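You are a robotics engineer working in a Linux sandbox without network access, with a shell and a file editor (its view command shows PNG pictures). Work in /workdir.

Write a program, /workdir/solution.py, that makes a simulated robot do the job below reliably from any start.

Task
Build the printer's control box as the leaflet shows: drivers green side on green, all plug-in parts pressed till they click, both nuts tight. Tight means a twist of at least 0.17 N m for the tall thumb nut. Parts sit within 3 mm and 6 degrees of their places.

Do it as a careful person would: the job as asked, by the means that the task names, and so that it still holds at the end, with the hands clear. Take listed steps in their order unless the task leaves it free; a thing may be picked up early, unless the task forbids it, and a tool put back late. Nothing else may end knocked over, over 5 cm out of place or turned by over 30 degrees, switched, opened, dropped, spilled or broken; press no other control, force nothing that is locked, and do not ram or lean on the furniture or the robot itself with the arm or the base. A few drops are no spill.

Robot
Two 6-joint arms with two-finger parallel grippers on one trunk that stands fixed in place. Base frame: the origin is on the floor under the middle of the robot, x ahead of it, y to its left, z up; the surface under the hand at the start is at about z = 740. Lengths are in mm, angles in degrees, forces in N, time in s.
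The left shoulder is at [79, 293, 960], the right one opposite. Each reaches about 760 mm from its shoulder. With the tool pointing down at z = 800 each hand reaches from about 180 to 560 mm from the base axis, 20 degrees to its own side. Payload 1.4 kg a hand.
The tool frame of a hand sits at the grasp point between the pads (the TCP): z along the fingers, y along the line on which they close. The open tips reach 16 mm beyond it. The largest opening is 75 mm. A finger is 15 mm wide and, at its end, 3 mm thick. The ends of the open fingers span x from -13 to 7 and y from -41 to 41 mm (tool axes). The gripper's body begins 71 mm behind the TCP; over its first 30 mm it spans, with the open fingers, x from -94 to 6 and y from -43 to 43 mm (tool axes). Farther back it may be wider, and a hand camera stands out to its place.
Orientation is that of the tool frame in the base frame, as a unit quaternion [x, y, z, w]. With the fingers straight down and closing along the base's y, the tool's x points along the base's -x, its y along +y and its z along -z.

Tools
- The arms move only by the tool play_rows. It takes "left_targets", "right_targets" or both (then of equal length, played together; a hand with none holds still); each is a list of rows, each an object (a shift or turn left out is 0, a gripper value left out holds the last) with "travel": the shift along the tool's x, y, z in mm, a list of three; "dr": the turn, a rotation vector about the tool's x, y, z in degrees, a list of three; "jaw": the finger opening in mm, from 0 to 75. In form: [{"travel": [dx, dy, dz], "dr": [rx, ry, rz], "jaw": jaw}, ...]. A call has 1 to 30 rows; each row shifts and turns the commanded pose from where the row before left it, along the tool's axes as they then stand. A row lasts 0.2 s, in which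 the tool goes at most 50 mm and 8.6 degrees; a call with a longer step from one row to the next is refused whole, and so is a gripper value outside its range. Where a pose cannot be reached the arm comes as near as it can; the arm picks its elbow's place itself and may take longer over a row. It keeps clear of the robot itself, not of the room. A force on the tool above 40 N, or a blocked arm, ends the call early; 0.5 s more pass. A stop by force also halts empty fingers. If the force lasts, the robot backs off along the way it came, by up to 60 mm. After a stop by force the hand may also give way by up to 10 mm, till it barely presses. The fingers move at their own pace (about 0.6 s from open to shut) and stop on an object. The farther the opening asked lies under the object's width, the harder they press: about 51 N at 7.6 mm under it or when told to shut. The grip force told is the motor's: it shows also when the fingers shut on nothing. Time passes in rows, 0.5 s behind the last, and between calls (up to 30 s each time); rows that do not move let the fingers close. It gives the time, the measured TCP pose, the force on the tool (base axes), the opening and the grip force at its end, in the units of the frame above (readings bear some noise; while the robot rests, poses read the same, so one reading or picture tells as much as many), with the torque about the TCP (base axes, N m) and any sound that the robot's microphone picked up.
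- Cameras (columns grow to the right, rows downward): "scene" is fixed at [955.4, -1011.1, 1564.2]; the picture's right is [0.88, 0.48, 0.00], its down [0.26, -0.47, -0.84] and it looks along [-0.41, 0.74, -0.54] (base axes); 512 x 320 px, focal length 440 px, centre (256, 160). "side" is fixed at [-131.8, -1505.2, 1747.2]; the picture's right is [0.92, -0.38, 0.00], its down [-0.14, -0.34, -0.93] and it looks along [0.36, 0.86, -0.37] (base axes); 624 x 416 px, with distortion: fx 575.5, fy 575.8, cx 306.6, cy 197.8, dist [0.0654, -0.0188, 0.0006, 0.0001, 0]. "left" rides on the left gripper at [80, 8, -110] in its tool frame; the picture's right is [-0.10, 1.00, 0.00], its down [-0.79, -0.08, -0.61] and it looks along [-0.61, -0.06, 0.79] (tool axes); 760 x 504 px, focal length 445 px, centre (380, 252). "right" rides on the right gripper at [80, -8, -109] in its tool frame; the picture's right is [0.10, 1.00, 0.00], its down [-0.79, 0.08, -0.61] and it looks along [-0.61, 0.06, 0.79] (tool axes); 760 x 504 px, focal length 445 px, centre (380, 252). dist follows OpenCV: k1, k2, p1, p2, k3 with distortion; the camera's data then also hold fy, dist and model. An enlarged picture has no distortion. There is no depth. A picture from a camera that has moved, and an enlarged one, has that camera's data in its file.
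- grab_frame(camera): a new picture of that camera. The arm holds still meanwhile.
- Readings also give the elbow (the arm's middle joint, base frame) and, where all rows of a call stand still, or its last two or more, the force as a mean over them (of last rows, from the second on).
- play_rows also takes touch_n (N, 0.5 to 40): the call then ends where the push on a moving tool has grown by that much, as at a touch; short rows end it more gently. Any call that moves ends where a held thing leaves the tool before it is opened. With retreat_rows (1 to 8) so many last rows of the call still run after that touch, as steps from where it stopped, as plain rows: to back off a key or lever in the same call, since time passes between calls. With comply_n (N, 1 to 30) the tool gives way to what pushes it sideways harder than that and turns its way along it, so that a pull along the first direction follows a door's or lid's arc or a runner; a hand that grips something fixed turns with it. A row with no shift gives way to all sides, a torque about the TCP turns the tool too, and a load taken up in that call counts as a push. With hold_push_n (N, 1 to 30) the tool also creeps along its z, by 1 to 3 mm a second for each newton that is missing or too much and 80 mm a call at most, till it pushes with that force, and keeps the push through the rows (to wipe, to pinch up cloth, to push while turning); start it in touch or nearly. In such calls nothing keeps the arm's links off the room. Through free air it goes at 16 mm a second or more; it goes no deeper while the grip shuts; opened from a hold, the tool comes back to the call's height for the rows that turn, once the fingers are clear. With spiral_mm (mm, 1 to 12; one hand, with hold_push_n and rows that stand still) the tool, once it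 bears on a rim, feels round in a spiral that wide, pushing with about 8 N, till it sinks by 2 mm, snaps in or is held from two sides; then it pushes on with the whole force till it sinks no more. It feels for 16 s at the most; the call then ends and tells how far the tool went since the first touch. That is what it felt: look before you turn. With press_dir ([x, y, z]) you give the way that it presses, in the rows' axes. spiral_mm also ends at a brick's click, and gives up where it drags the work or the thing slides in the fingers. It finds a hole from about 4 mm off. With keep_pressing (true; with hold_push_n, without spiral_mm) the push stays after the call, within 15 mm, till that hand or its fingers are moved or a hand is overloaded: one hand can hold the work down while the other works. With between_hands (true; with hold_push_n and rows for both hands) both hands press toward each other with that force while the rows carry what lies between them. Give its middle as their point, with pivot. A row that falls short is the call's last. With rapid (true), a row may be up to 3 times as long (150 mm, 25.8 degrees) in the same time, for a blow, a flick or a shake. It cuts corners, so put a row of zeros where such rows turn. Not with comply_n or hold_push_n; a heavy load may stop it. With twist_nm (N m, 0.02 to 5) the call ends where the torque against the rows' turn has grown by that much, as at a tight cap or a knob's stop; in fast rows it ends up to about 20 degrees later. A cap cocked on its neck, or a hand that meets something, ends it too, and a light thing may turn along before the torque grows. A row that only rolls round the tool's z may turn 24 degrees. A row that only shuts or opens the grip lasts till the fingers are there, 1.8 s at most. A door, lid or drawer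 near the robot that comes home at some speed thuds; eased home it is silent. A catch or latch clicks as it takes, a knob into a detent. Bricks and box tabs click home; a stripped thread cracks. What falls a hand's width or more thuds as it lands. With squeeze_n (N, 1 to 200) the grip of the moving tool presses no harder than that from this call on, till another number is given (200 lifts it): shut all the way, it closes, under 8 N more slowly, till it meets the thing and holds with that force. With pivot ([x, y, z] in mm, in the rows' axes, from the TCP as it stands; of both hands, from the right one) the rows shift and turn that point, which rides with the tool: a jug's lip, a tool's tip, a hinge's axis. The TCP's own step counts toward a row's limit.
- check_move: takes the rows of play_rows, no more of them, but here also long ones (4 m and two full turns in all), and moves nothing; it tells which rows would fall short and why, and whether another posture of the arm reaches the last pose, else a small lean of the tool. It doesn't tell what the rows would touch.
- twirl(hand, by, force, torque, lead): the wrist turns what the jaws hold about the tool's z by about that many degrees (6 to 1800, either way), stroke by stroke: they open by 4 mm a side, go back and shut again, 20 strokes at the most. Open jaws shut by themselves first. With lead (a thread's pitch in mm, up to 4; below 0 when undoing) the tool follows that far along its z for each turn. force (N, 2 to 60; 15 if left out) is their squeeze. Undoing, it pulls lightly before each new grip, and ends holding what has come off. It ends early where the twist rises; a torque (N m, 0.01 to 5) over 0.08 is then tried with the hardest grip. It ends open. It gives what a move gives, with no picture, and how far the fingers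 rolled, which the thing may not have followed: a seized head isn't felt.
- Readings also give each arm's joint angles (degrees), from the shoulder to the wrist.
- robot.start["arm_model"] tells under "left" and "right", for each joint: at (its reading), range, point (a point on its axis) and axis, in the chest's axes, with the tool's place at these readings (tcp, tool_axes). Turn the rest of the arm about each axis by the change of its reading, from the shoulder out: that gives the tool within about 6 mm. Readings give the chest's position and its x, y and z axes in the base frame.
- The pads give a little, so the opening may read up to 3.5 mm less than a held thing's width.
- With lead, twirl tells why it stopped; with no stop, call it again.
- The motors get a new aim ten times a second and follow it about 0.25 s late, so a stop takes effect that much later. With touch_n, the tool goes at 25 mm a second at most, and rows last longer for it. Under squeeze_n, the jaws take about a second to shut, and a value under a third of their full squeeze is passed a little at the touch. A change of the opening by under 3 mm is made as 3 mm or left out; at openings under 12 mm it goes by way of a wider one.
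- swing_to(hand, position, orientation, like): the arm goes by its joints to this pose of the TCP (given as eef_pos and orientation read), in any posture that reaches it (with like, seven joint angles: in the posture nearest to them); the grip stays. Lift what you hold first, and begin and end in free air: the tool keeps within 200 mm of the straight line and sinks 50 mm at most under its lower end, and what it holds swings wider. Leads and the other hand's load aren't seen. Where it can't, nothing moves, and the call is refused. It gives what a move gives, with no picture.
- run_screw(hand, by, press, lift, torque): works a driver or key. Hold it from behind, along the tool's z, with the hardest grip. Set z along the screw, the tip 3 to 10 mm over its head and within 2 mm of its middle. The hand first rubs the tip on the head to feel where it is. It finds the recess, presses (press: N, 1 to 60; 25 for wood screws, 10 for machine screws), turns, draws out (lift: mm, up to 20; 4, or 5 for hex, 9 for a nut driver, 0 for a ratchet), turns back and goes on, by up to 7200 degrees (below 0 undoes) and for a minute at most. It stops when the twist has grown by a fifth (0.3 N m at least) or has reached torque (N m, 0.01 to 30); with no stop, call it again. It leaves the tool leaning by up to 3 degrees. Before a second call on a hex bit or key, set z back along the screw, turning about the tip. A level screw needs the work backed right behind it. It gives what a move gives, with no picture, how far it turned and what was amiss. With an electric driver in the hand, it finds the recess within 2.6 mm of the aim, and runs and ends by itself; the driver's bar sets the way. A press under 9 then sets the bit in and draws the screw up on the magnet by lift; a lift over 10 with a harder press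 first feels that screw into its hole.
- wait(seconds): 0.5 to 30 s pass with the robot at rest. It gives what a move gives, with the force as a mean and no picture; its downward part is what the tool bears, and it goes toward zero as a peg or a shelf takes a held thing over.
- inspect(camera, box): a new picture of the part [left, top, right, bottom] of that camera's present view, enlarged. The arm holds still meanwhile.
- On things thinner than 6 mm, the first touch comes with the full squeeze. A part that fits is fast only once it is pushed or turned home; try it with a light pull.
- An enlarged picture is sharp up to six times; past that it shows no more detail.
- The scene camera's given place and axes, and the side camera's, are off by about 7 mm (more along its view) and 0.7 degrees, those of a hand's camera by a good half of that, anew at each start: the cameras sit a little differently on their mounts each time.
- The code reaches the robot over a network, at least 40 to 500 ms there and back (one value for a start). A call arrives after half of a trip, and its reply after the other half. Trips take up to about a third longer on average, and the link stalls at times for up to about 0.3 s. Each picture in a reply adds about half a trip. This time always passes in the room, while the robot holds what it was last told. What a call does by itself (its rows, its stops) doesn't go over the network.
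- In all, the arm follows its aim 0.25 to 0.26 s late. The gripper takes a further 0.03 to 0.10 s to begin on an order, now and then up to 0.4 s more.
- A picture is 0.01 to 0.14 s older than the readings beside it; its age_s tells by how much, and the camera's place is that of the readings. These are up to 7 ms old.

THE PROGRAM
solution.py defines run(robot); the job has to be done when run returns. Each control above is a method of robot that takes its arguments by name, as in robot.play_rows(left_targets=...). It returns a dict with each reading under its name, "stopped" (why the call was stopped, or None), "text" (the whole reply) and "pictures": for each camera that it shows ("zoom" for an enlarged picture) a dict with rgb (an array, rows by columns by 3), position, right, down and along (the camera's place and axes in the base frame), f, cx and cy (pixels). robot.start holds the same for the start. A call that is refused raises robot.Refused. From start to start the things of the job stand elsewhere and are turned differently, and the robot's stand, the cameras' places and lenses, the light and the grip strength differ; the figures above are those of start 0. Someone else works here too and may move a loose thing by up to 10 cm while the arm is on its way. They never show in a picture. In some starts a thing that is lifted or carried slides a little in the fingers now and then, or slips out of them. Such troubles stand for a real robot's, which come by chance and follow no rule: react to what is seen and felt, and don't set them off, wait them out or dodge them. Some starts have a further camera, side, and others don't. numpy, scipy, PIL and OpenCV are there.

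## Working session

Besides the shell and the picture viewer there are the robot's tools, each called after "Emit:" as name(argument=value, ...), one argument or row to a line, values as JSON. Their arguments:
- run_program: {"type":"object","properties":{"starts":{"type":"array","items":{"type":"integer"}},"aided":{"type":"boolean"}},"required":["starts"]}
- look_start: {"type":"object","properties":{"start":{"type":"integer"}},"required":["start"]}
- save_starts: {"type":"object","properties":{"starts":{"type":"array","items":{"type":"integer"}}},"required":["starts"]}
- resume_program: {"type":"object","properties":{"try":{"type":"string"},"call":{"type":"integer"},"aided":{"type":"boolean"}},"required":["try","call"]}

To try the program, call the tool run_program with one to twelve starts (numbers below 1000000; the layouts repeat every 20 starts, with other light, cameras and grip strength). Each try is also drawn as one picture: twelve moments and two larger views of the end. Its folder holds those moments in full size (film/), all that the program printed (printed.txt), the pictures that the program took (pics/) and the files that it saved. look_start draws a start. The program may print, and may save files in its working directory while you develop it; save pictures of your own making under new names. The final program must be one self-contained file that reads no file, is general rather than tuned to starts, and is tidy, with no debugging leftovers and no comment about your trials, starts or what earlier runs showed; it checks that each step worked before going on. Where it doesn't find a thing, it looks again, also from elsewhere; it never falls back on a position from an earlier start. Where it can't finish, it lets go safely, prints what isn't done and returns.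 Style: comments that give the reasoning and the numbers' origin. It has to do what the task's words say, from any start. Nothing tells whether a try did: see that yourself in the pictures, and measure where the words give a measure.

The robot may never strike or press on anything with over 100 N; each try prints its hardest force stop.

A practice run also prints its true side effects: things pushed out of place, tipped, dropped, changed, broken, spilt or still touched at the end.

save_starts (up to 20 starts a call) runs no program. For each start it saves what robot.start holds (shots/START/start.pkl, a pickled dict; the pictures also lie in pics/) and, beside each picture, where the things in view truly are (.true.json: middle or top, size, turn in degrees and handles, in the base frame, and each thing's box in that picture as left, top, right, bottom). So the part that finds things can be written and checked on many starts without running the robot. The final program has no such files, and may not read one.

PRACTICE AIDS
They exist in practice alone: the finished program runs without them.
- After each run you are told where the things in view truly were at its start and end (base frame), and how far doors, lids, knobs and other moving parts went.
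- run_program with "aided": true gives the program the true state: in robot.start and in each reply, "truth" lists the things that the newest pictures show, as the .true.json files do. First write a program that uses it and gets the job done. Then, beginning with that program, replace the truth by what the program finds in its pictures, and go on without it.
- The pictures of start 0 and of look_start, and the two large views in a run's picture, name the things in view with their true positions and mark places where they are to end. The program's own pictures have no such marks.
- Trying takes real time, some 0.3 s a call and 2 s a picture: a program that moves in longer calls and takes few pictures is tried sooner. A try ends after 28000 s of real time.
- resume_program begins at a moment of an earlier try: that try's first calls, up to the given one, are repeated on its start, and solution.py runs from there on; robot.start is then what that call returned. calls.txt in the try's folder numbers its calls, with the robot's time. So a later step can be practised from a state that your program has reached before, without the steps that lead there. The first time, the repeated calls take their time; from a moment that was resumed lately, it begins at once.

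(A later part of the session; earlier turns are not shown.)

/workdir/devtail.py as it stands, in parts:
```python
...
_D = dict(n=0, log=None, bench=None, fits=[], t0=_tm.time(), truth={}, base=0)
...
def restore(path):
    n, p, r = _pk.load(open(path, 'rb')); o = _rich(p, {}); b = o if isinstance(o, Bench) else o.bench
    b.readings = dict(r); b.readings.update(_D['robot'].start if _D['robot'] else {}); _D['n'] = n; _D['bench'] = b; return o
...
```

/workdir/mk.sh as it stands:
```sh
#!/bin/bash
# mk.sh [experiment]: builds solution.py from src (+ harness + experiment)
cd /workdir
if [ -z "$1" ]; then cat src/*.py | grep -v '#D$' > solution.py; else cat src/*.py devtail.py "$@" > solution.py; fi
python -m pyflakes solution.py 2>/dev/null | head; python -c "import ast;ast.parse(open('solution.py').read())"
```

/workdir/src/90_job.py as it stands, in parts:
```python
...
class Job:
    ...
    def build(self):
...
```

```bash
cd /workdir && cat src/70_*.py; cat lo.sh; ls runs | tail -20; ls ex
```

```text
# ---------------------------------------------------------------------------
# Finding the parts, and calibrating the arms on the way
# ---------------------------------------------------------------------------

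# The part of the table that the hands can serve, as cells 30 mm apart.
CELLS = np.array(list(itertools.product(range(130, 700, 30), range(-500, 660, 30), [TABLE + 10])), float)


def spots(hand, view, kind):
    """Where patches of the kind's colours and size lie (base frame), apart from the parts that are known."""
    mask = np.uint8(colour_scores(view.levels[0])[..., kind.colours].sum(-1) > 0.5)
    for part in hand.bench.parts:
        for colour, corners in part.kind.shape.solids:
            points = carry(inv(hand.eye) @ part.T, corners)
            if colour in kind.colours and points[:, 2].min() > 20 and not part.lost:
                hull = cv2.convexHull(np.int32(view.pixel(points)))
                cv2.polylines(cv2.fillConvexPoly(mask, hull, 0), [hull], True, 0, 7 if part.kind is kind else 13)
    count, labels = cv2.connectedComponents(cv2.dilate(mask, np.ones((5, 5), np.uint8)))
    found = []
    for label in range(1, count):
        pixels = np.argwhere((labels == label) & (mask > 0))[:, ::-1]
        ray = hand.eye[:3, :3] @ view.ray(pixels.mean(0))
        depth = (TABLE + 6 + min(kind.shape.radius / 3, 20) - hand.eye[2, 3]) / min(ray[2], -0.1)
        place, area = hand.eye[:3, 3] + depth * ray, len(pixels) * (depth / view.f) ** 2
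        if (kind.area[0] < area < kind.area[1] and view.holds(pixels.mean(0), 15)
                and norm((CELLS - place)[:, :2], axis=1).min() < 40):
            found.append((area, place))
    return [place for _, place in sorted(found, key=lambda item: -item[0])]


def recognise(kind, view, place, up, blockers):
    """Fit a kind of part in any attitude near place (camera frame); a large part that lies is right side up."""
    allowed = None if kind.small or up is None else lambda turns: turns[:, :, 2] @ up > 0.9
    starts = [T for _, T in kind.templates.guesses(view, place, allowed, 4 if allowed else 8)]
    found = best_fit(kind.shape, starts, [view], blockers)
    return best_fit(kind.shape, [found.T] + [found.T @ mimic for mimic in kind.mimics], [view], blockers)


def identify(hand, kind, place, slack=0):
    """Enlarge a spot. Returns the new part that lies there and its score, or None and 0.

    Its size in the picture tells its distance, so prints and things on the floor come out at a wrong height.
    """
    size = kind.shape.radius * (1.7 if kind is CASE else 1.3)
    view = hand.zoom(place + np.vstack([np.eye(3), -np.eye(3)]) * size, 0.2 * size)
    back, part = inv(hand.eye), Part(kind, shift(place))
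    if kind is CASE:
        found = recognise_case(view, back, hand.blockers())
    else:
        found = recognise(kind, view, carry(back, place), back[:3, 2], hand.blockers())
    if not hand.note(part, found, view, hand.blockers()):
        return None, 0
    whole = view.holds(view.pixel(carry(found.T, kind.shape.corners))).mean() > (0.5 if kind is CASE else 0.9)
    known = any(other.kind is kind and not other.lost
                and norm(other.middle - part.middle) < (20 if gap(other.T, part.T)[1] < 12 and other in hand.bench.built else 10)
                for other in hand.bench.parts)
    lying = -20 - slack < part.corners[:, 2].min() - TABLE < 45 + slack
    return (part, found.score) if found.quality > 0.3 and whole and lying and not known else (None, 0)


def recognise_case(view, back, blockers):
    """The case lies flat, so its yellow bar tells its pose but for the side on which the body lies."""
    mask = np.uint8(colour_scores(view.levels[0])[..., GOLD] > 0.5)
    count, labels, sizes, _ = cv2.connectedComponentsWithStats(mask)
    starts, eye = [], inv(back)
    for label in 1 + np.argsort(-sizes[1:, cv2.CC_STAT_AREA])[:2]:
        rays = view.ray(np.argwhere(labels == label)[:, ::-1]) @ back[:3, :3]
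        bar = eye[:3, 3] + rays * ((TABLE + 10 - eye[2, 3]) / rays[:, 2:])
        along = np.linalg.svd(bar - bar.mean(0), full_matrices=False)[2][0]
        starts += [back @ pose(turn((heading(along) + yaw) * Z), bar.mean(0)) @ shift([0, 52.5, -10])
                   for yaw in (-2, 2, 178, 182)]
    rough = best_fit(CASE.shape, starts, [view], blockers, ((6, 6, 2), (0.3, 0.3, 4)))
    return track(CASE.shape, rough.T, [view], blockers, 8, (4, (0.5, 0.5, 2))) if starts else rough


def coverage(hand, poses, points=CELLS):
    """For each tool pose, which points its camera shows well: near, steeply, and not behind the open fingers."""
    eyes = poses @ hand.mount
    x, y, z = carry_each(inv(eyes), points).transpose(2, 0, 1)
    rays = points - eyes[:, None, :3, 3]
    distance = norm(rays, axis=2)
    free = (y < -0.15 * z) | (np.abs(x) < 0.2 * z) & (y < 0.3 * z) | (np.abs(x) > 0.5 * z + y) & (y < 0.1 * z)
    return free & (np.abs(x) < 0.78 * z) & (y > -0.52 * z) & (distance < 520) & (rays[..., 2] < -0.62 * distance)


def survey(bench, wanted, near=None, views=14, slack=0):
    """Look over the table until the wanted numbers of parts are known, each time from the place that
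    shows most of what has been seen least. With near, the cells around that point count most."""
    def missing():
        return [kind for kind, n in wanted.items() if sum(part.kind is kind and not part.lost for part in bench.parts) < n]

    worth, dismissed, doubtful = np.ones(len(CELLS)), [], []
    if near is not None:
        worth = 0.02 + np.exp(-0.5 * (norm((CELLS - near)[:, :2], axis=1) / 120) ** 2)
    for _ in range(views):
        if not missing():
            break
        options = []
        for hand in (hand for hand in bench.hands if not hand.load):
            poses = np.vstack([hand.viewpoints(target, 370, 130)[i % 3::3] for i, target in enumerate(CELLS[::11])
                               if target[1] * hand.arm.side > -120])
            gains = coverage(hand, poses) @ worth * (1 - np.abs(hand.arm.joints(poses) - hand.q).max(1) / 900)
            # A little chance in the choice, so that a second search doesn't repeat the first.
            gains *= bench.random.uniform(0.9, 1, len(gains))
            options.append((gains.max(), poses[gains.argmax()], hand))
        _, T, hand = max(options, key=lambda option: option[0])
        hand.other.withdraw()
        hand.travel(T)
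        hand.set_jaws(75)
        worth[coverage(hand, hand.T[None])[0]] *= 0.1
        view = hand.photo()
        for kind in missing():
            # Parts that touch make one spot, so the spots are told anew after each find.
            tried = []
            while kind in missing():
                places = [place for place in spots(hand, view, kind) if all(norm(place - other) > 5 for other in tried)
                          and sum(k is kind and norm(place - other) < 25 for k, other in dismissed) < 2]
                if not places:
                    break
                place = places[0]
                tried.append(place)
                if coverage(hand, hand.T[None], place[None]).all():
                    part, score = identify(hand, kind, place, slack)
                    # A weak find counts only when a second view has it at the same place.
                    if part and (score > 1.1 or any(other.kind is kind and norm(other.middle - part.middle) < 12
                                                    and gap(eye, hand.eye)[0] > 40 for other, eye in doubtful)):
                        bench.add(part)
                        continue
                    if part:
                        doubtful.append((part, hand.eye))
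                    else:
                        dismissed.append((kind, place))
                # Ill seen from here: worth a look from elsewhere.
                worth[norm(CELLS - place, axis=1).argmin()] += 0.05 * worth.sum() * (kind in missing())
    return missing()


def sight(hand, card, views=6):
    """Look at the card from postures as unlike as can be. The open fingers, which show in each
    picture, tell how the camera sits on the hand. Returns the sightings, for calibrate()."""
    hand.other.withdraw()
    hand.set_jaws(75)
    poses = np.vstack([hand.viewpoints(card.middle, distance, 120) for distance in (270, 330, 390)])
    joints, chosen = hand.arm.joints(poses), [hand.arm.room(poses).argmax()]
    while len(chosen) < views:
        chosen.append(norm((joints[:, None] - joints[chosen]) / [1, 1, 1, 1, 1, 2], axis=2).min(1).argmax())
    seen, mounts = [], []
    for i in sorted(chosen, key=lambda i: abs(joints[i, 5] - 118 * np.sign(hand.q[5]))):
        hand.travel(poses[i])
        view = hand.photo()
        tool = fit(fingers(75), inv(hand.mount), [view], 8, doubt=(4, 0.4))
        mounts.append(hand.mount @ tool.T)
        for place in sorted(spots(hand, view, CARD), key=lambda place: norm(place - card.middle))[:1]:
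            part, _ = identify(hand, CARD, place, slack=40)
            if part:
                seen.append((hand.q, inv(hand.eye) @ part.T))
    middle = [np.median([turn_of(T) for T in mounts], axis=0), np.median([T[:3, 3] for T in mounts], axis=0)]
    hand.mount = inv(pose(turn(middle[0]), middle[1])) @ hand.mount
    return [(hand.arm, q, hand.mount @ T) for q, T in seen]


def calibrate_on_card(bench):
    """Both hands look at the card, the part with the most edges. Should it be moved meanwhile, begin again."""
    for _ in range(3):
        if survey(bench, {CARD: 1}, near=np.array([450, 0, TABLE]), slack=40):
            break
        card = bench.parts.pop()
        sightings = [sight(hand, card) for hand in bench.hands]
        if min(map(len, sightings)) >= 4:
            good = np.split(calibrate(sum(sightings, [])) < 5, [len(sightings[0])])
            if min(map(sum, good)) >= 4:
                return
    raise Trouble('the card could not be seen well enough to calibrate the arms')
#!/bin/bash
# lo.sh run [from [to]] [-m]: the log without (or with -m: with) the motion lines
f=$(ls -d /workdir/runs/$1)/log.txt; a=${2:-0}; b=${3:-99999}
awk -v a=$a -v b=$b -v m=$4 '$1>=a && $1<=b && (m=="-m" || $3!=".")' $f | sed 's/array//g; s/np.float64//g; s/  */ /g; s/\[ /[/g; s/ \]/]/g' | cut -c1-${W:-190}
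004_start0
005_start19
005_start3
006_start19
007_start19
008_start15
008_start17
008_start19
008_start2
009_start0
009_start1
009_start12
009_start5
010_start0
010_start13
011_start13
012_start13
013_start13
014_start0
014_start13
base.py
i1.py
i2.py
j1.py
s1.py
s2.py
t1.py
t2.py
t3.py
t4.py
t5.py
```

```bash
cd /workdir && cat src/40_*.py
```

```text
# ---------------------------------------------------------------------------
# Pictures and the fitting of shapes to them
# ---------------------------------------------------------------------------

# Hue, its tolerance and the least saturation of the parts' colours, as the hand cameras show them.
HUES = {BLUE: (218, 20, 0.50), PURPLE: (272, 26, 0.24), GREEN: (138, 30, 0.30), TEAL: (178, 18, 0.45),
        ORANGE: (22, 11, 0.55), RED: (1, 11, 0.55), GOLD: (44, 13, 0.38)}
# Black and grey tell less than a bright colour does, since shadows and the table look like them.
TELLING = np.float32([1] * BLACK + [0.3, 0.3, 0])
# Card, hood and case have a larger radius than this, the other parts a smaller one.
LARGE = 50


def ramp(value, low, high):
    return np.clip((value - low) / (high - low), 0, 1)


def colour_scores(rgb):
    """How well (0 to 1) each pixel fits each of the colours; the last axis counts the colours."""
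    flat = np.float32(rgb).reshape(-1, 1, 3)
    hue, _, value = cv2.cvtColor(flat / 255, cv2.COLOR_RGB2HSV).reshape(-1, 3).T
    value = value * 255
    # The constant keeps the grain of dark pixels from passing for colour.
    strength = (value - flat.reshape(-1, 3).min(1)) / (value + 8)
    scores = np.ones((len(hue), 10), np.float32)
    for colour, (middle, width, least) in HUES.items():
        off = np.abs((hue - middle + 180) % 360 - 180)
        scores[:, colour] = ramp(off, 1.3 * width, 0.7 * width) * ramp(strength, 0.65 * least, 1.1 * least)
    scores[:, GREY] = ramp(strength, 0.42, 0.22)
    scores[:, BLACK] = np.maximum(scores[:, GREY], ramp(value, 40, 20)) * ramp(value, 150, 70)
    return scores.reshape(*np.shape(rgb)[:-1], 10)


def white_of(rgb):
    """A camera's colour cast, from the nearly grey pixels (table, boards, walls) of one of its pictures."""
    pixels = np.float32(rgb[::4, ::4]).reshape(-1, 3)
    pixels = pixels[(pixels.min(1) > 0.7 * pixels.max(1)) & (pixels.max(1) > 50) & (pixels.max(1) < 245)]
    return np.median(pixels / pixels.mean(1, keepdims=True), axis=0) if len(pixels) else np.ones(3)


class View:
    """A picture with its lens; all points are in the camera's frame (right, down, along)."""

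    def __init__(self, picture, white):
        self.f, self.centre = picture['f'], np.array([picture['cx'], picture['cy']])
        rgb = np.float32(picture['rgb']) / np.float32(white)
        # An enlarged picture may lie all in shade; brighten it.
        gain = np.clip(170 / np.percentile(rgb[::8, ::8].max(2), 85), 1, 2.2)
        self.levels = [cv2.GaussianBlur(rgb * np.float32(gain), (0, 0), 0.7)]
        for _ in range(4):
            self.levels.append(cv2.pyrDown(self.levels[-1]))
        self.size = np.array(picture['rgb'].shape[1::-1])

    def pixel(self, points):
        points = np.asarray(points)
        return points[..., :2] / np.maximum(points[..., 2:], 1) * self.f + self.centre

    def ray(self, pixels):
        flat = (np.asarray(pixels, float) - self.centre) / self.f
        return np.concatenate([flat, np.ones_like(flat[..., :1])], -1)

    def holds(self, pixels, margin=3):
        return ((pixels > margin) & (pixels < self.size - margin)).all(-1)

    def colours(self, pixels, spacing=1.0):
        """Colours on a grid of pixels, smoothed to suit the grid's spacing."""
        level = int(np.clip(np.log2(max(spacing, 1)) + 0.3, 0, 4))
        grid = np.float32((pixels - 0.5) / 2 ** level)
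        return cv2.remap(self.levels[level], grid, None, cv2.INTER_LINEAR, borderMode=cv2.BORDER_REPLICATE)


def hidden(points, blockers):
    """Which points (camera frame) lie behind one of the blockers, a list of (shape, pose)."""
    behind = np.zeros(len(points), bool)
    for shape, T in blockers:
        back = inv(T)
        behind |= shape.cast(back[:3, 3], points @ back[:3, :3].T)[0] < 1
    return behind


class Outline:
    """The edges of a shape that one view should show, and the search for them in it."""

    REACH = 10

    def __init__(self, shape, T, view, blockers, most=900):
        ids, one, other, brighter = shape.edges(inv(T)[:3, 3], max(1 / view.f, 1 / 1200))
        points = carry(T, shape.points[ids])
        keep = np.flatnonzero(view.holds(view.pixel(points)) & (points[:, 2] > 20))
        keep = keep[::len(keep) // most + 1]
        keep = keep[~hidden(points[keep], blockers)]
        self.view, self.one, self.other, self.brighter = view, one[keep], other[keep], brighter[keep]
        ids = ids[keep]
        self.points, self.tangents, self.weights = shape.points[ids], shape.tangents[ids], shape.weights[ids]

    def search(self, T, spread):
        """Each point's offset to its best edge (pixels), that edge's worth, and d(offset)/d(point)."""
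        view, k = self.view, self.REACH
        points = carry(T, self.points)
        across = np.cross(points, self.tangents @ T[:3, :3].T)
        across /= norm(across[:, :2], axis=1, keepdims=True) + 1e-9
        spacing = max(1.0, spread / 3.5)
        steps = np.arange(-k - 2, k + 3) * spacing
        rgb = view.colours(view.pixel(points)[:, None] + across[:, None, :2] * steps[:, None], spacing)
        # Square roots even out the contrast of lit and shaded places.
        root = np.sqrt(rgb + 4)
        change = root[:, 3:-1] - root[:, 1:-3]
        contrast = norm(change, axis=2)
        scores, rows = colour_scores(rgb), np.arange(len(points))
        worth = contrast / (contrast + 0.8) * np.where(change.sum(2) * self.brighter[:, None] < 0, 0.15, 1)
        for own, across_it, part in ((self.one, self.other, slice(0, -4)), (self.other, self.one, slice(4, None))):
            fits = scores[rows, part, own]
            # The background may be anything but the bright colour that borders on it.
            stands_out = (own == UNKNOWN) & (across_it < BLACK)
            fits[stands_out] = 1 - scores[rows, part, across_it][stands_out]
            worth *= 0.15 + 0.85 * fits
        crest = np.zeros(contrast.shape, bool)
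        crest[:, 1:-1] = (contrast[:, 1:-1] >= contrast[:, :-2]) & (contrast[:, 1:-1] > contrast[:, 2:])
        worth *= crest
        best = (worth * np.exp(-0.5 * (steps[2:-2] / spread) ** 2)).argmax(1).clip(1, 2 * k - 1)
        a, b, c = (contrast[rows, best + i] for i in (-1, 0, 1))
        offset = (best - k + np.clip((c - a) / (4 * b - 2 * a - 2 * c + 1e-6), -0.5, 0.5)) * spacing
        return offset, worth[rows, best] * self.weights, across * view.f / points[:, 2:]


class Fit:
    """A fitted pose. quality is the mean worth of the shape's edges there, count their number,
    agreement the share of its area that has the right colour."""

    def __init__(self, T, quality, count):
        self.T, self.quality, self.count, self.agreement = T, quality, count, 0

    @property
    def score(self):
        return self.quality + self.agreement


def fit(shape, T, views, spread, blockers=(), doubt=(10, 10), rounds=3):
    """Slide a shape's edges onto the pictures' edges, starting from pose T in the camera's frame.

    spread is how far (mm) the edges are looked for at first; it halves down to a pixel or two.
    doubt (mm, degrees; one number each, or three each in the shape's axes) ties the pose to T
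    where the pictures say little.
    """
    start = T
    stiffness = 1 / np.r_[np.ones(3) * doubt[0], np.radians(np.ones(3) * doubt[1])] ** 2
    finest = 1.5 * norm(carry(T, shape.middle)) / max(view.f for view in views)
    stages = np.geomspace(max(spread, finest), finest, 2 + int(np.log2(max(spread / finest, 1))))
    seen_at = None
    for reach in stages:
        if seen_at is None or max(gap(T, seen_at)) > 2:
            outlines = [o for o in (Outline(shape, T, view, blockers) for view in views) if len(o.points)]
            seen_at = T
        if not outlines:
            return Fit(start, 0, 0)
        for _ in range(rounds):
            rows, offsets, weights, scales = [], [], [], []
            for outline in outlines:
                distance = max(np.median(carry(T, outline.points)[:, 2]), 20)
                pixels = max(reach * outline.view.f / distance, 1.5)
                offset, worth, slope = outline.search(T, pixels)
                slope = slope @ T[:3, :3]
                rows.append(np.c_[slope, np.cross(outline.points - shape.middle, slope)])
                offsets.append(offset)
                weights.append(worth)
                scales.append(np.full(len(offset), pixels))
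            J, offset, worth, scale = (np.concatenate(a) for a in (rows, offsets, weights, scales))
            away = np.r_[carry(inv(T) @ start, shape.middle) - shape.middle, np.radians(turn_of(inv(T) @ start))]
            step = np.zeros(6)
            for _ in range(3):
                # Neighbouring points err alike, so about five of them count as one.
                w = 0.2 * worth / scale ** 2 / (1 + (2 * (offset - J @ step) / scale) ** 2)
                step = np.linalg.solve((J.T * w) @ J + np.diag(stiffness), (J.T * w) @ offset + stiffness * away)
            T = T @ shift(shape.middle + step[:3]) @ spin(np.degrees(step[3:])) @ shift(-shape.middle)
    total = sum(outline.weights.sum() for outline in outlines)
    return Fit(T, (worth * np.exp(-0.5 * (offset / scale) ** 2)).sum() / total, total)


def overlay(shape, T, view, blockers=(), reach=0, cells=64):
    """Lay the shape's colours over the picture and slide them, by up to reach (mm), to where they agree best.

    Returns the pose there, and the share of the area that agrees, less colour that spills over.
    """
    pixels, middle = view.pixel(carry(T, shape.corners)), carry(T, shape.middle)
    margin = 0.15 * np.ptp(pixels, axis=0).max()
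    low, high = np.maximum(pixels.min(0) - margin, 1), np.minimum(pixels.max(0) + margin, view.size - 1)
    if (high - low).min() < 16 or middle[2] < 20:
        return T, 0.0
    cell = np.sqrt(np.prod(high - low)) / cells
    n = int(reach * view.f / middle[2] / cell)
    grid = np.stack(np.meshgrid(*(a + cell * np.arange(-n, (b - a) // cell + 1 + n) for a, b in zip(low, high))), -1)
    scores = colour_scores(view.colours(grid, cell / 2))
    inner = grid[n:grid.shape[0] - n, n:grid.shape[1] - n]
    rays = view.ray(inner).reshape(-1, 3)
    depth, face = shape.cast(inv(T)[:3, 3], rays @ T[:3, :3])
    free = ~hidden(rays * np.minimum(depth, middle[2])[:, None], blockers)
    paint = np.eye(10, dtype=np.float32)[shape.colours[face]] * free[:, None] * TELLING
    total = max(paint.sum(), 1)
    paint[free & (face < 0), paint.sum(0)[:BLACK].argmax()] = -0.5
    paint = paint.reshape(*inner.shape[:2], 10)
    match = sum(cv2.matchTemplate(scores[..., c], paint[..., c], cv2.TM_CCORR) for c in set(shape.colours)) / total
    slides = np.stack(np.meshgrid(*[np.arange(-n, n + 1)] * 2), -1).reshape(-1, 2)
    best = (match.ravel() - 0.03 * norm(slides, axis=1) / max(n, 1)).argmax()
    return shift([*slides[best] * cell * middle[2] / view.f, 0]) @ T, max(match.ravel()[best], 0)


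def best_fit(shape, starts, views, blockers=(), doubt=(15, 15), spread=None):
    """The best of the fits from several starting poses, by edges and colours together."""
    fits = [fit(shape, T, views, spread or max(1.5, 0.04 * shape.radius), blockers, doubt) for T in starts]
    for found in fits:
        found.agreement = overlay(shape, found.T, views[0], blockers)[1]
    return max(fits, key=lambda found: found.score, default=Fit(np.eye(4), 0, 0))


def sweep(shape, T, view, blockers, reach, count=4):
    """A large shape has many edges side by side, and a fit may catch on the wrong ones. So try every shift up
    to reach (mm), at some distances and turns; return the poses with the most edges on the picture's."""
    outline = Outline(shape, T, view, blockers, 400)
    if not len(outline.points):
        return []
    middle = carry(T, outline.points.mean(0))
    cell = 0.7 * view.f / middle[2]
    n = int(reach / 0.7) + 1
    grid = np.stack(np.meshgrid(*(np.arange(size // cell) * cell for size in view.size)), -1)
    root = np.sqrt(view.colours(grid, cell) + 4)
    dx, dy = (cv2.Sobel(root, -1, *order) / 4 for order in ((1, 0), (0, 1)))
    maps = []
    for a in np.arange(8) * np.pi / 8:
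        contrast = norm(np.cos(a) * dx + np.sin(a) * dy, axis=2)
        line = np.zeros((3, 3), np.uint8)
        line[1 + round(np.sin(a)), 1 + round(np.cos(a))] = line[1 - round(np.sin(a)), 1 - round(np.cos(a))] = 1
        worth = contrast / (contrast + 0.8) * (contrast >= cv2.dilate(contrast, line))
        maps.append(np.pad(cv2.GaussianBlur(worth, (0, 0), 1), n))
    windows = np.lib.stride_tricks.sliding_window_view(np.array(maps), (2 * n + 1,) * 2, (1, 2))
    across = np.cross(carry(T, outline.points), outline.tangents @ T[:3, :3].T)
    ways = np.int32(np.round(np.arctan2(across[:, 1], across[:, 0]) * 8 / np.pi)) % 8
    found = []
    for farther, yaw in itertools.product(np.arange(-7.5, 8, 1.5), np.arange(-2.4, 2.5, 0.6)):
        P = shift(middle + farther * unit(middle)) @ spin(yaw * T[:3, 2]) @ shift(-middle) @ T
        u, v = np.clip(np.int32(np.round(view.pixel(carry(P, outline.points)) / cell)), 0, np.array(grid.shape[1::-1]) - 1).T
        score = np.tensordot(outline.weights, windows[ways, v, u], 1)
        for peak in np.flatnonzero((score == cv2.dilate(score, np.ones((5, 5)))) & (score > 0.9 * score.max())):
            row, column = divmod(peak, 2 * n + 1)
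            found.append((score[row, column], shift([0.7 * (column - n), 0.7 * (row - n), 0]) @ P))
    best = []
    for _, P in sorted(found, key=lambda item: -item[0]):
        if len(best) < count and all(max(gap(P, other)) > 2.5 for other in best):
            best.append(P)
    return best


def track(shape, T, views, blockers, reach, doubt):
    """Find a shape that is within reach (mm) of pose T and turned about as there."""
    if shape.radius < LARGE:
        slid = overlay(shape, T, views[0], blockers, reach)[0]
        return best_fit(shape, [slid] if gap(slid, T)[0] < 0.7 else [slid, T], views, blockers, doubt)
    starts = sweep(shape, T, views[0], blockers, reach) + [fit(shape, T, views, 4, blockers, doubt).T]
    return best_fit(shape, starts, views, blockers, doubt, spread=1.2)


def sphere(n):
    """n directions spread evenly (a Fibonacci spiral)."""
    i = np.arange(n)
    z = 1 - (2 * i + 1) / n
    a = i * np.pi * (3 - np.sqrt(5))
    return np.c_[np.sqrt(1 - z * z) * np.cos(a), np.sqrt(1 - z * z) * np.sin(a), z]


class Templates:
    """Coarse colour maps of a shape from 240 sides (13 degrees apart), to find it in any attitude."""

    CELLS, SLIDE = 28, 7
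    SIDES = [align(d, Z) for d in sphere(240)]

    def __init__(self, shape, rolls=24):
        self.shape, self.rolls, self.maps = shape, np.arange(rolls) * 360 / rolls, {}
        self.cell = 2 * shape.radius / self.CELLS
        self.colours = sorted(set(shape.colours) - {GREY, UNKNOWN})

    def side(self, i):
        if i not in self.maps:
            far, R = 12 * self.shape.radius, self.SIDES[i]
            ticks = (np.arange(2 * self.CELLS) + 0.5 - self.CELLS) * self.cell / 2
            rays = np.stack(np.broadcast_arrays(ticks, ticks[:, None], far), -1).reshape(-1, 3)
            colour = self.shape.colours[self.shape.cast(self.shape.middle - far * R[2], rays @ R)[1]]
            fine = (colour == np.array(self.colours)[:, None]) * TELLING[self.colours, None]
            self.maps[i] = np.float32(fine.reshape(-1, self.CELLS, 2, self.CELLS, 2).mean((2, 4)).ravel())
        return self.maps[i]

    def guesses(self, view, place, allowed=None, count=8):
        """The most likely poses near place (camera frame), as (score, pose), best first.

        allowed tells from a stack of rotations which of them can be.
        """
        ticks = (np.arange(self.CELLS + 2 * self.SLIDE) + 0.5 - self.CELLS / 2 - self.SLIDE) * self.cell
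        flat = np.stack(np.broadcast_arrays(ticks, ticks[:, None], 0), -1)
        found = []
        for roll in self.rolls:
            axes = align(Z, place) @ turn(Z * roll)
            turns = axes @ np.array(self.SIDES)
            sides = np.flatnonzero(allowed(turns)) if allowed else np.arange(len(turns))
            if not len(sides):
                continue
            pixels = view.pixel(place + flat @ axes.T)
            scores = colour_scores(view.colours(pixels, self.cell * view.f / norm(place)))[..., self.colours]
            scores = (scores - 0.4) * view.holds(pixels, 0)[..., None]
            windows = np.lib.stride_tricks.sliding_window_view(scores, (self.CELLS,) * 2, (0, 1))
            match = windows.reshape((2 * self.SLIDE + 1) ** 2, -1) @ np.array([self.side(i) for i in sides]).T
            for k in np.argsort(-match.max(0))[:12]:
                row, column = divmod(match[:, k].argmax(), 2 * self.SLIDE + 1)
                middle = place + axes @ [column - self.SLIDE, row - self.SLIDE, 0] * self.cell
                found.append((match[:, k].max(), pose(turns[sides[k]], middle) @ shift(-self.shape.middle)))
        best = []
        for score, T in sorted(found, key=lambda item: -item[0]):
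            if len(best) < count and all(gap(T, other)[1] > 24 for _, other in best):
                best.append((score, T))
        return best
```

```bash
cd /workdir && ./lo.sh 014_start13 100 200 | tail -30; ./lo.sh 014_start0 90 200 | tail -20; cat > ex/r.py <<'EOF'
def screw_on(hand): raise KeyboardInterrupt
def run(robot):
    _D['robot']=robot
    job=restore(CK)
    try: job.build()
    except KeyboardInterrupt: pass
    except Trouble as t: print('stopped',t)
    print('done',job.done,_D['n'],job.bench.readings['time_s'],round(_tm.time()-_D['t0']),round(_tm.process_time()))
EOF
cat > rs.sh <<'EOF'
#!/bin/bash
# rs.sh try call [experiment]: builds a solution that resumes from that checkpoint
cd /workdir; echo "CK='/workdir/runs/$1/ck/$2.pkl'" > /tmp/ck.py; ./mk.sh /tmp/ck.py ${3:-ex/r.py}
EOF
chmod +x rs.sh; ./rs.sh 014_start0 126
```

```text
 106 228 identify r fuse OK [204.7 -131.4 750.4] q0.56 a0.97 n115 low -0 vs truth [-1. -3.4 -1.1] yaw 1/1 tilt 88/90
 106 228 == checkpoint 106 surveyed
 106 228 stage 2.2442098340429686 0 2.2442098340429686 None [387.7 105.9 734.4] 32.602323865926934
 106 228 == checkpoint 106 staged
 106 228 pick card 1.1 right [419.3 -131.8 758.7] w20 pad[0. -12. 9.] a-15
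 108 234 measure r case OK q0.43 a0.98 n605 moved(tool) [-1.5 -0.1 -7.5] [0.1 0.8 -0.2] vs truth [-0.3 0.7 3.4] yaw 33/33 tilt 0/0 
 109 234 measure r case OK q0.42 a0.98 n611 moved(tool) [0.1 0.1 -0.1] [0.1 0.1 -0.] vs truth [-0.3 0.6 3.5] yaw 33/33 tilt 0/0 
 114 245 measure r card BAD q0.06 a0.26 n553 moved(tool) [-8.7 -13.8 -16.3] [0.2 -2.1 -3.1] vs truth [-67.8 38. 26.1] yaw -44/-55 tilt 6/0 
 117 249 measure r card BAD q0.06 a0.27 n474 moved(tool) [-9.5 -14.1 -13.4] [-0.5 -0.9 -3.2] vs truth [-66.7 38.7 23.2] yaw -43/-55 tilt 8/0 
 119 253 TROUBLE the card is not as it was
 123 257 identify r card OK [491.3 -193.1 766.] q0.46 a0.91 n686 low -4 vs truth [-0.4 -3.9 -3.] yaw -55/-55 tilt 1/0
 123 257 pick card 1.3 right [501.6 -179.9 746.] w20 pad[0. -12. 9.] a-15
 125 262 measure r case OK q0.43 a0.98 n624 moved(tool) [-0.7 0.2 -0.1] [-0.1 0.1 -0.2] vs truth [-0.9 1. 3.7] yaw 33/33 tilt 0/0 
 126 262 measure r case OK q0.43 a0.98 n624 moved(tool) [-0. -0. 0.] [0. -0. -0.] vs truth [-0.9 1. 3.7] yaw 33/33 tilt 0/0 
 131 274 measure r card OK q0.44 a0.88 n616 moved(tool) [-2.8 0.7 -0.2] [0.3 -0.1 -0.1] vs truth [1.4 -1.7 -2.1] yaw -55/-55 tilt 0/0 
 134 278 measure r card OK q0.47 a0.88 n584 moved(tool) [0.7 -0.4 0.4] [0. -0. 0.2] vs truth [1.1 -2.3 -2.7] yaw -55/-55 tilt 0/0 
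 137 281 measure r card OK q0.45 a0.87 n565 moved(tool) [-0.4 1.2 0.3] [-0.1 -0.1 -0.2] vs truth [0.8 -1.1 -2.8] yaw -55/-55 tilt 0/0 
 146 292 measure r card OK q0.42 a0.86 n539 moved(tool) [-0.1 0.2 -0.1] [0.1 -0.1 0.2] vs truth [2.2 -1.1 -1.] yaw -55/-55 tilt 1/1 
 146 292 holding w20 pad[0.3 -11.2 10.1] a-15 finish 0.9 onward inf
 146 292 == checkpoint 146 holding card
 148 299 measure r card OK q0.45 a0.88 n539 moved(tool) [0.2 -0.1 -0.2] [-0. 0.1 -0.] vs truth [-0.3 0.8 3.6] yaw 33/33 tilt 1/2 
 101 210 identify l thumb nut OK [505.5 172.7 753.9] q0.54 a0.97 n224 low -10 vs truth [3.6 1.1 -10.4] yaw -134/-72 tilt 71/70
 104 214 identify l case OK [415.7 21.2 766.] q0.67 a0.99 n735 low -4 vs truth [0.5 -0.4 -1.6] yaw 47/47 tilt 1/0
 104 214 stage 3.4399225944130514 0 3.4399225944130514 None [391.1 53.6 736.9] 47.073225064983646
 104 214 == checkpoint 104 staged
 104 214 pick card 1.7 right [542.7 -184.1 758.5] w20 pad[-0. -12. 9.] a+15
 107 228 measure r case OK q0.51 a0.99 n591 moved(tool) [3.7 1.5 -3.8] [-0.1 0.5 -0.1] vs truth [-0.4 2.4 3.] yaw 47/47 tilt 1/0 
 108 228 measure r case OK q0.49 a0.99 n592 moved(tool) [-0. -0. 0.] [-0.1 0.1 -0.] vs truth [-0.4 2.4 3.] yaw 47/47 tilt 1/0 
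 112 236 measure r card OK q0.40 a0.60 n672 moved(tool) [-2.3 -1.6 -2.9] [0.1 0.4 -0.2] vs truth [-2. 1.4 1.1] yaw -13/-13 tilt 10/9 
 114 239 measure r card OK q0.42 a0.59 n666 moved(tool) [0. 0.1 0.6] [-0. -0. -0.] vs truth [-2. 1.5 0.4] yaw -13/-13 tilt 10/9 
 117 243 measure r card OK q0.42 a0.59 n686 moved(tool) [0.5 -0.8 0.7] [0. -0.3 -0.] vs truth [-2.7 2.3 -0.1] yaw -13/-13 tilt 10/9 
 126 253 measure r card OK q0.44 a0.59 n669 moved(tool) [-1. 0.1 -0.4] [0.5 0.5 0.2] vs truth [-1.5 1.7 0.3] yaw -13/-13 tilt 11/10 
 126 253 holding w20 pad[-0.1 -10.6 10.7] a+15 finish 0.9 onward inf
 126 253 == checkpoint 126 holding card
 128 258 measure r card OK q0.48 a0.77 n666 moved(tool) [0. -0. -0.1] [-0.1 -0.1 -0.] vs truth [1.5 2.4 2.8] yaw 47/47 tilt 0/1 
```

Emit:
resume_program(
  try="014_start0",
  call=126,
  aided=true,
)

```text
start 0: the program ran to its end; ended at 1586 s after 899 calls; force stops 0; side effects: control fuse is still touched; picture: runs/015_start0/film.png
truly, at the start (base frame, mm): controller case middle [560.0, 50.0, 754.0], turned -90.0 degrees; controller card middle [543.0, -188.0, 760.0], turned -13.0 degrees; fan hood middle [494.0, 377.0, 768.0], turned -105.0 degrees; motor driver middle [449.0, -290.0, 757.0], turned -75.0 degrees; motor driver middle [406.0, -347.0, 757.0], turned -7.0 degrees; motor driver middle [450.0, -318.0, 757.0], turned 61.0 degrees; motor driver middle [572.0, -282.0, 748.0], turned -150.0 degrees; flat fuse middle [362.0, -220.0, 749.0], turned -52.0 degrees; terminal block middle [401.0, -269.0, 757.0], turned -86.0 degrees; tall thumb nut middle [506.0, 180.0, 754.0], turned -73.0 degrees; tall thumb nut middle [353.0, 366.0, 756.0], turned 106.0 degrees; fan hood board middle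 [439.0, 330.0, 743.0], turned -90.0 degrees; circuit parts board middle [459.0, -235.0, 747.0], turned -86.0 degrees
truly, at the end (base frame, mm): controller case middle [393.0, 57.0, 754.0], turned 53.0 degrees; controller card middle [389.0, 60.0, 762.0], turned 53.0 degrees; fan hood middle [494.0, 377.0, 768.0], turned -105.0 degrees; motor driver middle [363.0, 63.0, 768.0], turned 53.0 degrees; motor driver middle [346.0, 40.0, 768.0], turned 53.0 degrees; motor driver middle [378.0, 83.0, 769.0], turned 53.0 degrees; motor driver middle [397.0, 107.0, 768.0], turned 53.0 degrees; flat fuse middle [428.0, 78.0, 771.0], turned 53.0 degrees; terminal block middle [384.0, 17.0, 767.0], turned 53.0 degrees; tall thumb nut middle [506.0, 180.0, 754.0], turned -72.0 degrees; tall thumb nut middle [356.0, 367.0, 756.0], turned 48.0 degrees; fan hood board middle [439.0, 330.0, 743.0], turned -90.0 degrees; circuit parts board middle [461.0, -234.0, 747.0], turned -86.0 degrees; control box leaflet middle [780.0, 43.0, 873.0], turned -78.0 degrees
Trouble: the card is not where it was
Trouble: the motor driver slipped in the left hand
Trouble: the terminal block is not as it was
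Trouble: the right hand missed the fuse
Trouble: the fuse is not as it was
Trouble: the right hand missed the fuse
Trouble: the fuse is not as it was
Trouble: the right hand missed the fuse
Trouble: the fuse does not find its place
Trouble: the card is not to be found again
Trouble: the fuse does not find its place
stopped gave up after 8 tries
done 6 1025 1585.5 2658 359
```

```bash
cd /workdir && ./lo.sh 015_start0 | grep -v ' measure \| aim ' | cut -c1-150 | head -120
```

```text
 126 253 holding w20 pad[-0.1 -10.6 10.7] a+15 finish 0.9 onward inf
 126 253 == checkpoint 126 holding card
 147 280 peck 0 card 3.5 6.3 off [-2.2 2.5 6.1] [0.2 -0.1 -0.1] votes 0.00
 163 300 peck 1 card 2.4 6.6 off [1.4 -1.3 6.2] [0.6 -0.1 -0.4] votes 0.00
 175 316 peck 2 card 0.8 0.8 off [-0.5 0.5 0.6] [-0.2 -0.1 0.1] votes 0.00
 175 316 == checkpoint 175 inserted card
 181 325 sits card 0.8 0.2 [-0.4 0.5 0.5] [-0.1 0.2 0.1]
 181 325 == checkpoint 181 done 1
 181 325 pick motor driver 11.7 right [402. -346.2 758.] w20 pad[0.3 -0. 0.4] a+150
 199 355 holding w20 pad[1. 0.1 0.2] a+150 finish inf onward 10.0
 199 355 pass 11.8 w13 pad[0. 0. 12.] a+0 [394.7 50.4 927.2] [-7.1 93.6 -34.5]
 218 385 holding w13 pad[0.2 -0.6 12.1] a-0 finish 0.0 onward 20.0
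 218 385 == checkpoint 218 holding motor driver
 239 416 peck 0 motor driver 1.5 6.4 off [0.6 -1.3 6.3] [-0.3 0. 0.2] votes 1.43
 249 431 peck 1 motor driver 0.6 1.6 off [0.3 0.5 1.6] [0.2 0. 0.2] votes 1.55
 249 431 == checkpoint 249 inserted motor driver
 257 444 sits motor driver 0.1 0.3 [-0. 0.1 0.1] [0.2 -0.1 0.2]
 257 444 == checkpoint 257 done 2
 257 444 pick motor driver 11.8 right [443. -285.3 761.] w20 pad[0.2 0. 0.4] a+150
 275 470 holding w20 pad[0.2 0. 0.8] a+150 finish inf onward 10.1
 275 470 pass 12.0 w13 pad[0. 0. 12.] a+0 [394.7 50.4 927.2] [-7.1 93.6 -34.5]
 296 502 holding w13 pad[0.2 -0.4 12.3] a+1 finish 0.0 onward 20.0
 296 502 == checkpoint 296 holding motor driver
 315 529 peck 0 motor driver 0.3 1.3 off [0.1 0.2 1.3] [0.1 0.1 0.2] votes 1.49
 315 529 == checkpoint 315 inserted motor driver
 323 543 sits motor driver 0.3 0.3 [0. 0.1 0.3] [0.3 -0.1 0.1]
 323 543 == checkpoint 323 done 3
 323 543 pick motor driver 12.6 right [448.6 -316.3 758.4] w15 pad[0. 0.2 0.4] a+150
 343 578 holding w15 pad[-0. -0.2 0.2] a+149 finish inf onward 11.7
 343 578 pass 13.0 w14 pad[0. 0. 12.] a+0 [448.8 -32.5 943.1] [-14.3 89.1 -43.1]
 365 616 holding w14 pad[0.4 -0.1 12.1] a-0 finish 0.0 onward 20.0
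 365 616 == checkpoint 365 holding motor driver
 371 626 TROUBLE the card is not where it was
 375 636 TROUBLE the motor driver slipped in the left hand
 380 648 identify r card OK [398.7 40.5 766.] q0.46 a0.72 n672 low 14 vs truth [0.5 4.5 2.2] yaw 48/48 tilt 1/0
 385 661 identify l motor driver OK [315.6 141.9 751.4] q0.60 a0.91 n775 low -2 vs truth [-1.3 4.9 -2.2] yaw -175/-175 tilt 104/104
 385 661 pick motor driver 12.9 left [318.7 136.9 747.8] w15 pad[-0. -0.5 0.1] a+105
 400 682 holding w15 pad[-0.3 -0.3 0.2] a+105 finish inf onward 12.8
 400 682 pass 13.5 w14 pad[0. 0. 12.] a-15 [443. 37.9 916.] [11. -47.5 -87.3]
 421 714 holding w14 pad[-0.5 0. 12.7] a-15 finish 1.9 onward 21.9
 421 714 == checkpoint 421 holding motor driver
 439 742 peck 0 motor driver 1.9 6.2 off [0.3 -1.8 6.1] [-0.6 -0.1 -0.2] votes 0.51
 455 764 peck 1 motor driver 3.0 1.8 off [-2.9 0.3 1.7] [0.1 0.5 0.3] votes 0.55
 455 764 == checkpoint 455 inserted motor driver
 463 776 sits motor driver 2.4 0.9 [-2.2 0.4 0.8] [0.4 0.8 0.2]
 463 776 == checkpoint 463 done 4
 463 776 pick motor driver 20.7 right [572.5 -279.2 745.3] w20 pad[0.1 -0. -0.2] a+75
 481 799 holding w20 pad[-0.3 -0.1 -1.5] a+72 finish inf onward 12.7
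 481 799 pass 14.0 w13 pad[0. 0. 12.] a+0 [447.2 -23.2 939.9] [9.5 34.6 -93.3]
 505 834 holding w13 pad[0.2 0.3 11.7] a-0 finish 0.0 onward 20.0
 505 834 == checkpoint 505 holding motor driver
 526 866 peck 0 motor driver 0.5 1.6 off [0.3 0.3 1.6] [0.1 -0. 0.1] votes 1.30
 526 866 == checkpoint 526 inserted motor driver
 534 879 sits motor driver 0.1 0.2 [0. 0. 0.1] [0.2 0.1 0.1]
 534 879 == checkpoint 534 done 5
 534 879 pick terminal block 7.7 right [407.1 -259.9 749.3] w22 pad[0. 0. 9.5] a-30
 544 905 TROUBLE the terminal block is not as it was
 548 909 identify r terminal block OK [402.9 -265.7 751.2] q0.50 a0.87 n257 low 2 vs truth [0.9 2.3 -4.4] yaw -86/-86 tilt 1/0
 548 909 pick terminal block 0.0 right [401.9 -266.7 752.6] w22 pad[0. -0. 9.5] a+0
 566 929 holding w22 pad[0.1 0.7 9.3] a+0 finish 0.0 onward 21.0
 566 929 == checkpoint 566 holding terminal block
 580 954 peck 0 terminal block 0.5 0.5 off [0.4 0.3 0.4] [0.1 0.3 -0.3] votes 0.68
 580 954 == checkpoint 580 inserted terminal block
 587 966 sits terminal block 0.6 0.7 [-0.1 0.2 -0.6] [-0.7 -0. -0.1]
 587 966 == checkpoint 587 done 6
 587 966 pick fuse 22.2 right [365.5 -210.8 743.5] w19 pad[-0.2 -1.6 1.] a+90
 605 1003 TROUBLE the right hand missed the fuse
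 609 1008 identify r fuse OK [346.8 -223.6 750.4] q0.55 a0.94 n136 low -8 vs truth [1.2 6.2 -3.] yaw -48/-45 tilt 147/104
 609 1008 pick fuse 16.5 right [354.2 -215.8 742.] w5 pad[0.5 -0. 0.1] a+150
 617 1021 TROUBLE the fuse is not as it was
 621 1026 identify r fuse OK [349.1 -219.5 750.4] q0.60 a0.88 n135 low -4 vs truth [-0.1 -1.2 -4.2] yaw 136/-44 tilt 92/90
 621 1026 pick fuse 20.7 right [352.9 -223.2 738.8] w19 pad[-0. -2. 1.] a+90
 638 1047 TROUBLE the right hand missed the fuse
 642 1051 identify r fuse OK [341.2 -219.5 750.4] q0.53 a0.97 n123 low -9 vs truth [0.7 6.3 -2.6] yaw 126/-44 tilt 130/90
 642 1051 pick fuse 18.5 right [349.7 -210.7 740.4] w19 pad[0. -0.5 0.1] a+150
 648 1061 TROUBLE the fuse is not as it was
 652 1065 identify r fuse OK [343.6 -219.7 750.4] q0.50 a0.92 n121 low -2 vs truth [-1.1 4.2 0.4] yaw -48/-44 tilt 108/90
 652 1065 pick fuse 19.7 right [347.9 -212.8 743.4] w19 pad[-0. -1. 0.7] a+105
 671 1086 TROUBLE the right hand missed the fuse
 675 1090 identify r fuse OK [334.9 -212.9 750.4] q0.54 a0.90 n117 low -2 vs truth [-1.5 1.9 -2.] yaw -43/-43 tilt 89/90
 675 1090 pick fuse 29.2 right [342.5 -210.1 741.] w19 pad[0. -2.4 1.] a+90
 692 1108 holding w19 pad[-0.1 -3.9 2.5] a+90 finish inf onward 21.5
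 692 1108 pass 22.8 w5 pad[0.1 0. 9.] a-15 [365.8 -85.6 874.4] [-18.9 46.9 -86.3]
 714 1140 holding w5 pad[1.1 -0.2 8.4] a-19 finish 3.1 onward 32.2
 714 1140 == checkpoint 714 holding fuse
 734 1170 peck 0 fuse 0.7 8.3 off [0.4 0.5 8.3] [0.5 -0.2 0.2] votes 0.00
 750 1190 peck 1 fuse 0.7 8.3 off [-0.6 0.4 8.3] [-0.8 0. 0.3] votes 0.00
 765 1209 peck 2 fuse 1.0 8.4 off [-0.4 -0.7 8.3] [-1.3 0.4 -0.1] votes 0.00
 781 1229 peck 3 fuse 1.4 8.3 off [-1. -0.9 8.3] [-0.5 -0.1 -0.2] votes 0.00
 796 1247 peck 4 fuse 0.3 8.3 off [0.3 -0. 8.2] [-0.5 0.2 -0.1] votes 0.00
 806 1261 peck 5 fuse 0.5 8.3 off [-0.3 -0.5 8.2] [0.6 -0.4 0.2] votes 0.00
 818 1276 peck 6 fuse 0.3 8.2 off [-0.2 -0.1 8.2] [-0.5 0. 0.] votes 0.00
 829 1291 peck 7 fuse 0.3 8.2 off [0.3 0. 8.2] [-0.5 -0.3 0.4] votes 0.00
 844 1310 peck 8 fuse 1.0 8.2 off [-0.8 -0.5 8.2] [-0.4 0.2 0.2] votes 0.00
 859 1329 peck 9 fuse 0.9 8.2 off [0.9 -0.1 8.2] [-0.1 -0.1 0.1] votes 0.00
 860 1333 TROUBLE the fuse does not find its place
 872 1353 identify r card OK [395.8 42.1 766.] q0.31 a0.78 n545 low 12 vs truth [2. 0.5 1.8] yaw 48/48 tilt 2/0
 875 1358 identify r card BAD [372.8 50.5 766.] q0.25 a0.70 n821 low 15 vs truth [-5.2 2.9 9.3] yaw 52/48 tilt 5/0
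 878 1363 identify r card BAD [405.9 56.2 766.] q0.29 a0.77 n721 low 14 vs truth [0.9 3.3 3.] yaw 48/48 tilt 1/0
 897 1407 TROUBLE the card is not to be found again
 903 1411 identify r card OK [391.7 48.9 766.] q0.41 a0.78 n664 low 11 vs truth [2. 1.4 0.3] yaw 48/48 tilt 1/0
 903 1411 holding w5 pad[1.7 -0.6 8.9] a-18 finish 2.4 onward 32.2
 903 1411 == checkpoint 903 holding fuse
 926 1450 peck 0 fuse 1.5 7.5 off [-1.2 -0.8 7.4] [0.5 -0.1 0.9] votes 0.00
 936 1464 peck 1 fuse 0.9 7.6 off [0.5 -0.6 7.5] [-1.1 -0. 0.1] votes 0.00
 945 1477 peck 2 fuse 0.9 7.6 off [0.9 -0.2 7.6] [0.2 0.1 0.1] votes 0.00
 956 1492 peck 3 fuse 1.8 7.6 off [-1.8 -0.4 7.6] [0.5 0.2 0.8] votes 0.00
 965 1504 peck 4 fuse 0.4 7.7 off [-0. 0.3 7.6] [0.5 -0.1 0.2] votes 0.00
 980 1523 peck 5 fuse 2.4 6.3 off [0.5 2.4 6.3] [-0.5 -0.3 0.1] votes 0.00
 989 1536 peck 6 fuse 2.4 6.2 off [0.6 2.2 6.2] [-0.1 -0.1 -0.6] votes 0.00
1003 1553 peck 7 fuse 2.5 6.0 off [0.9 2.2 6.] [0.2 -0. -0.7] votes 0.00
1012 1566 peck 8 fuse 2.7 5.5 off [1.3 2.3 5.5] [-0.2 0.3 -1.] votes 0.00
1024 1582 peck 9 fuse 2.8 5.7 off [1.3 2.4 5.7] [-0.7 -0.1 -1.2] votes 0.00
1025 1586 TROUBLE the fuse does not find its place
```

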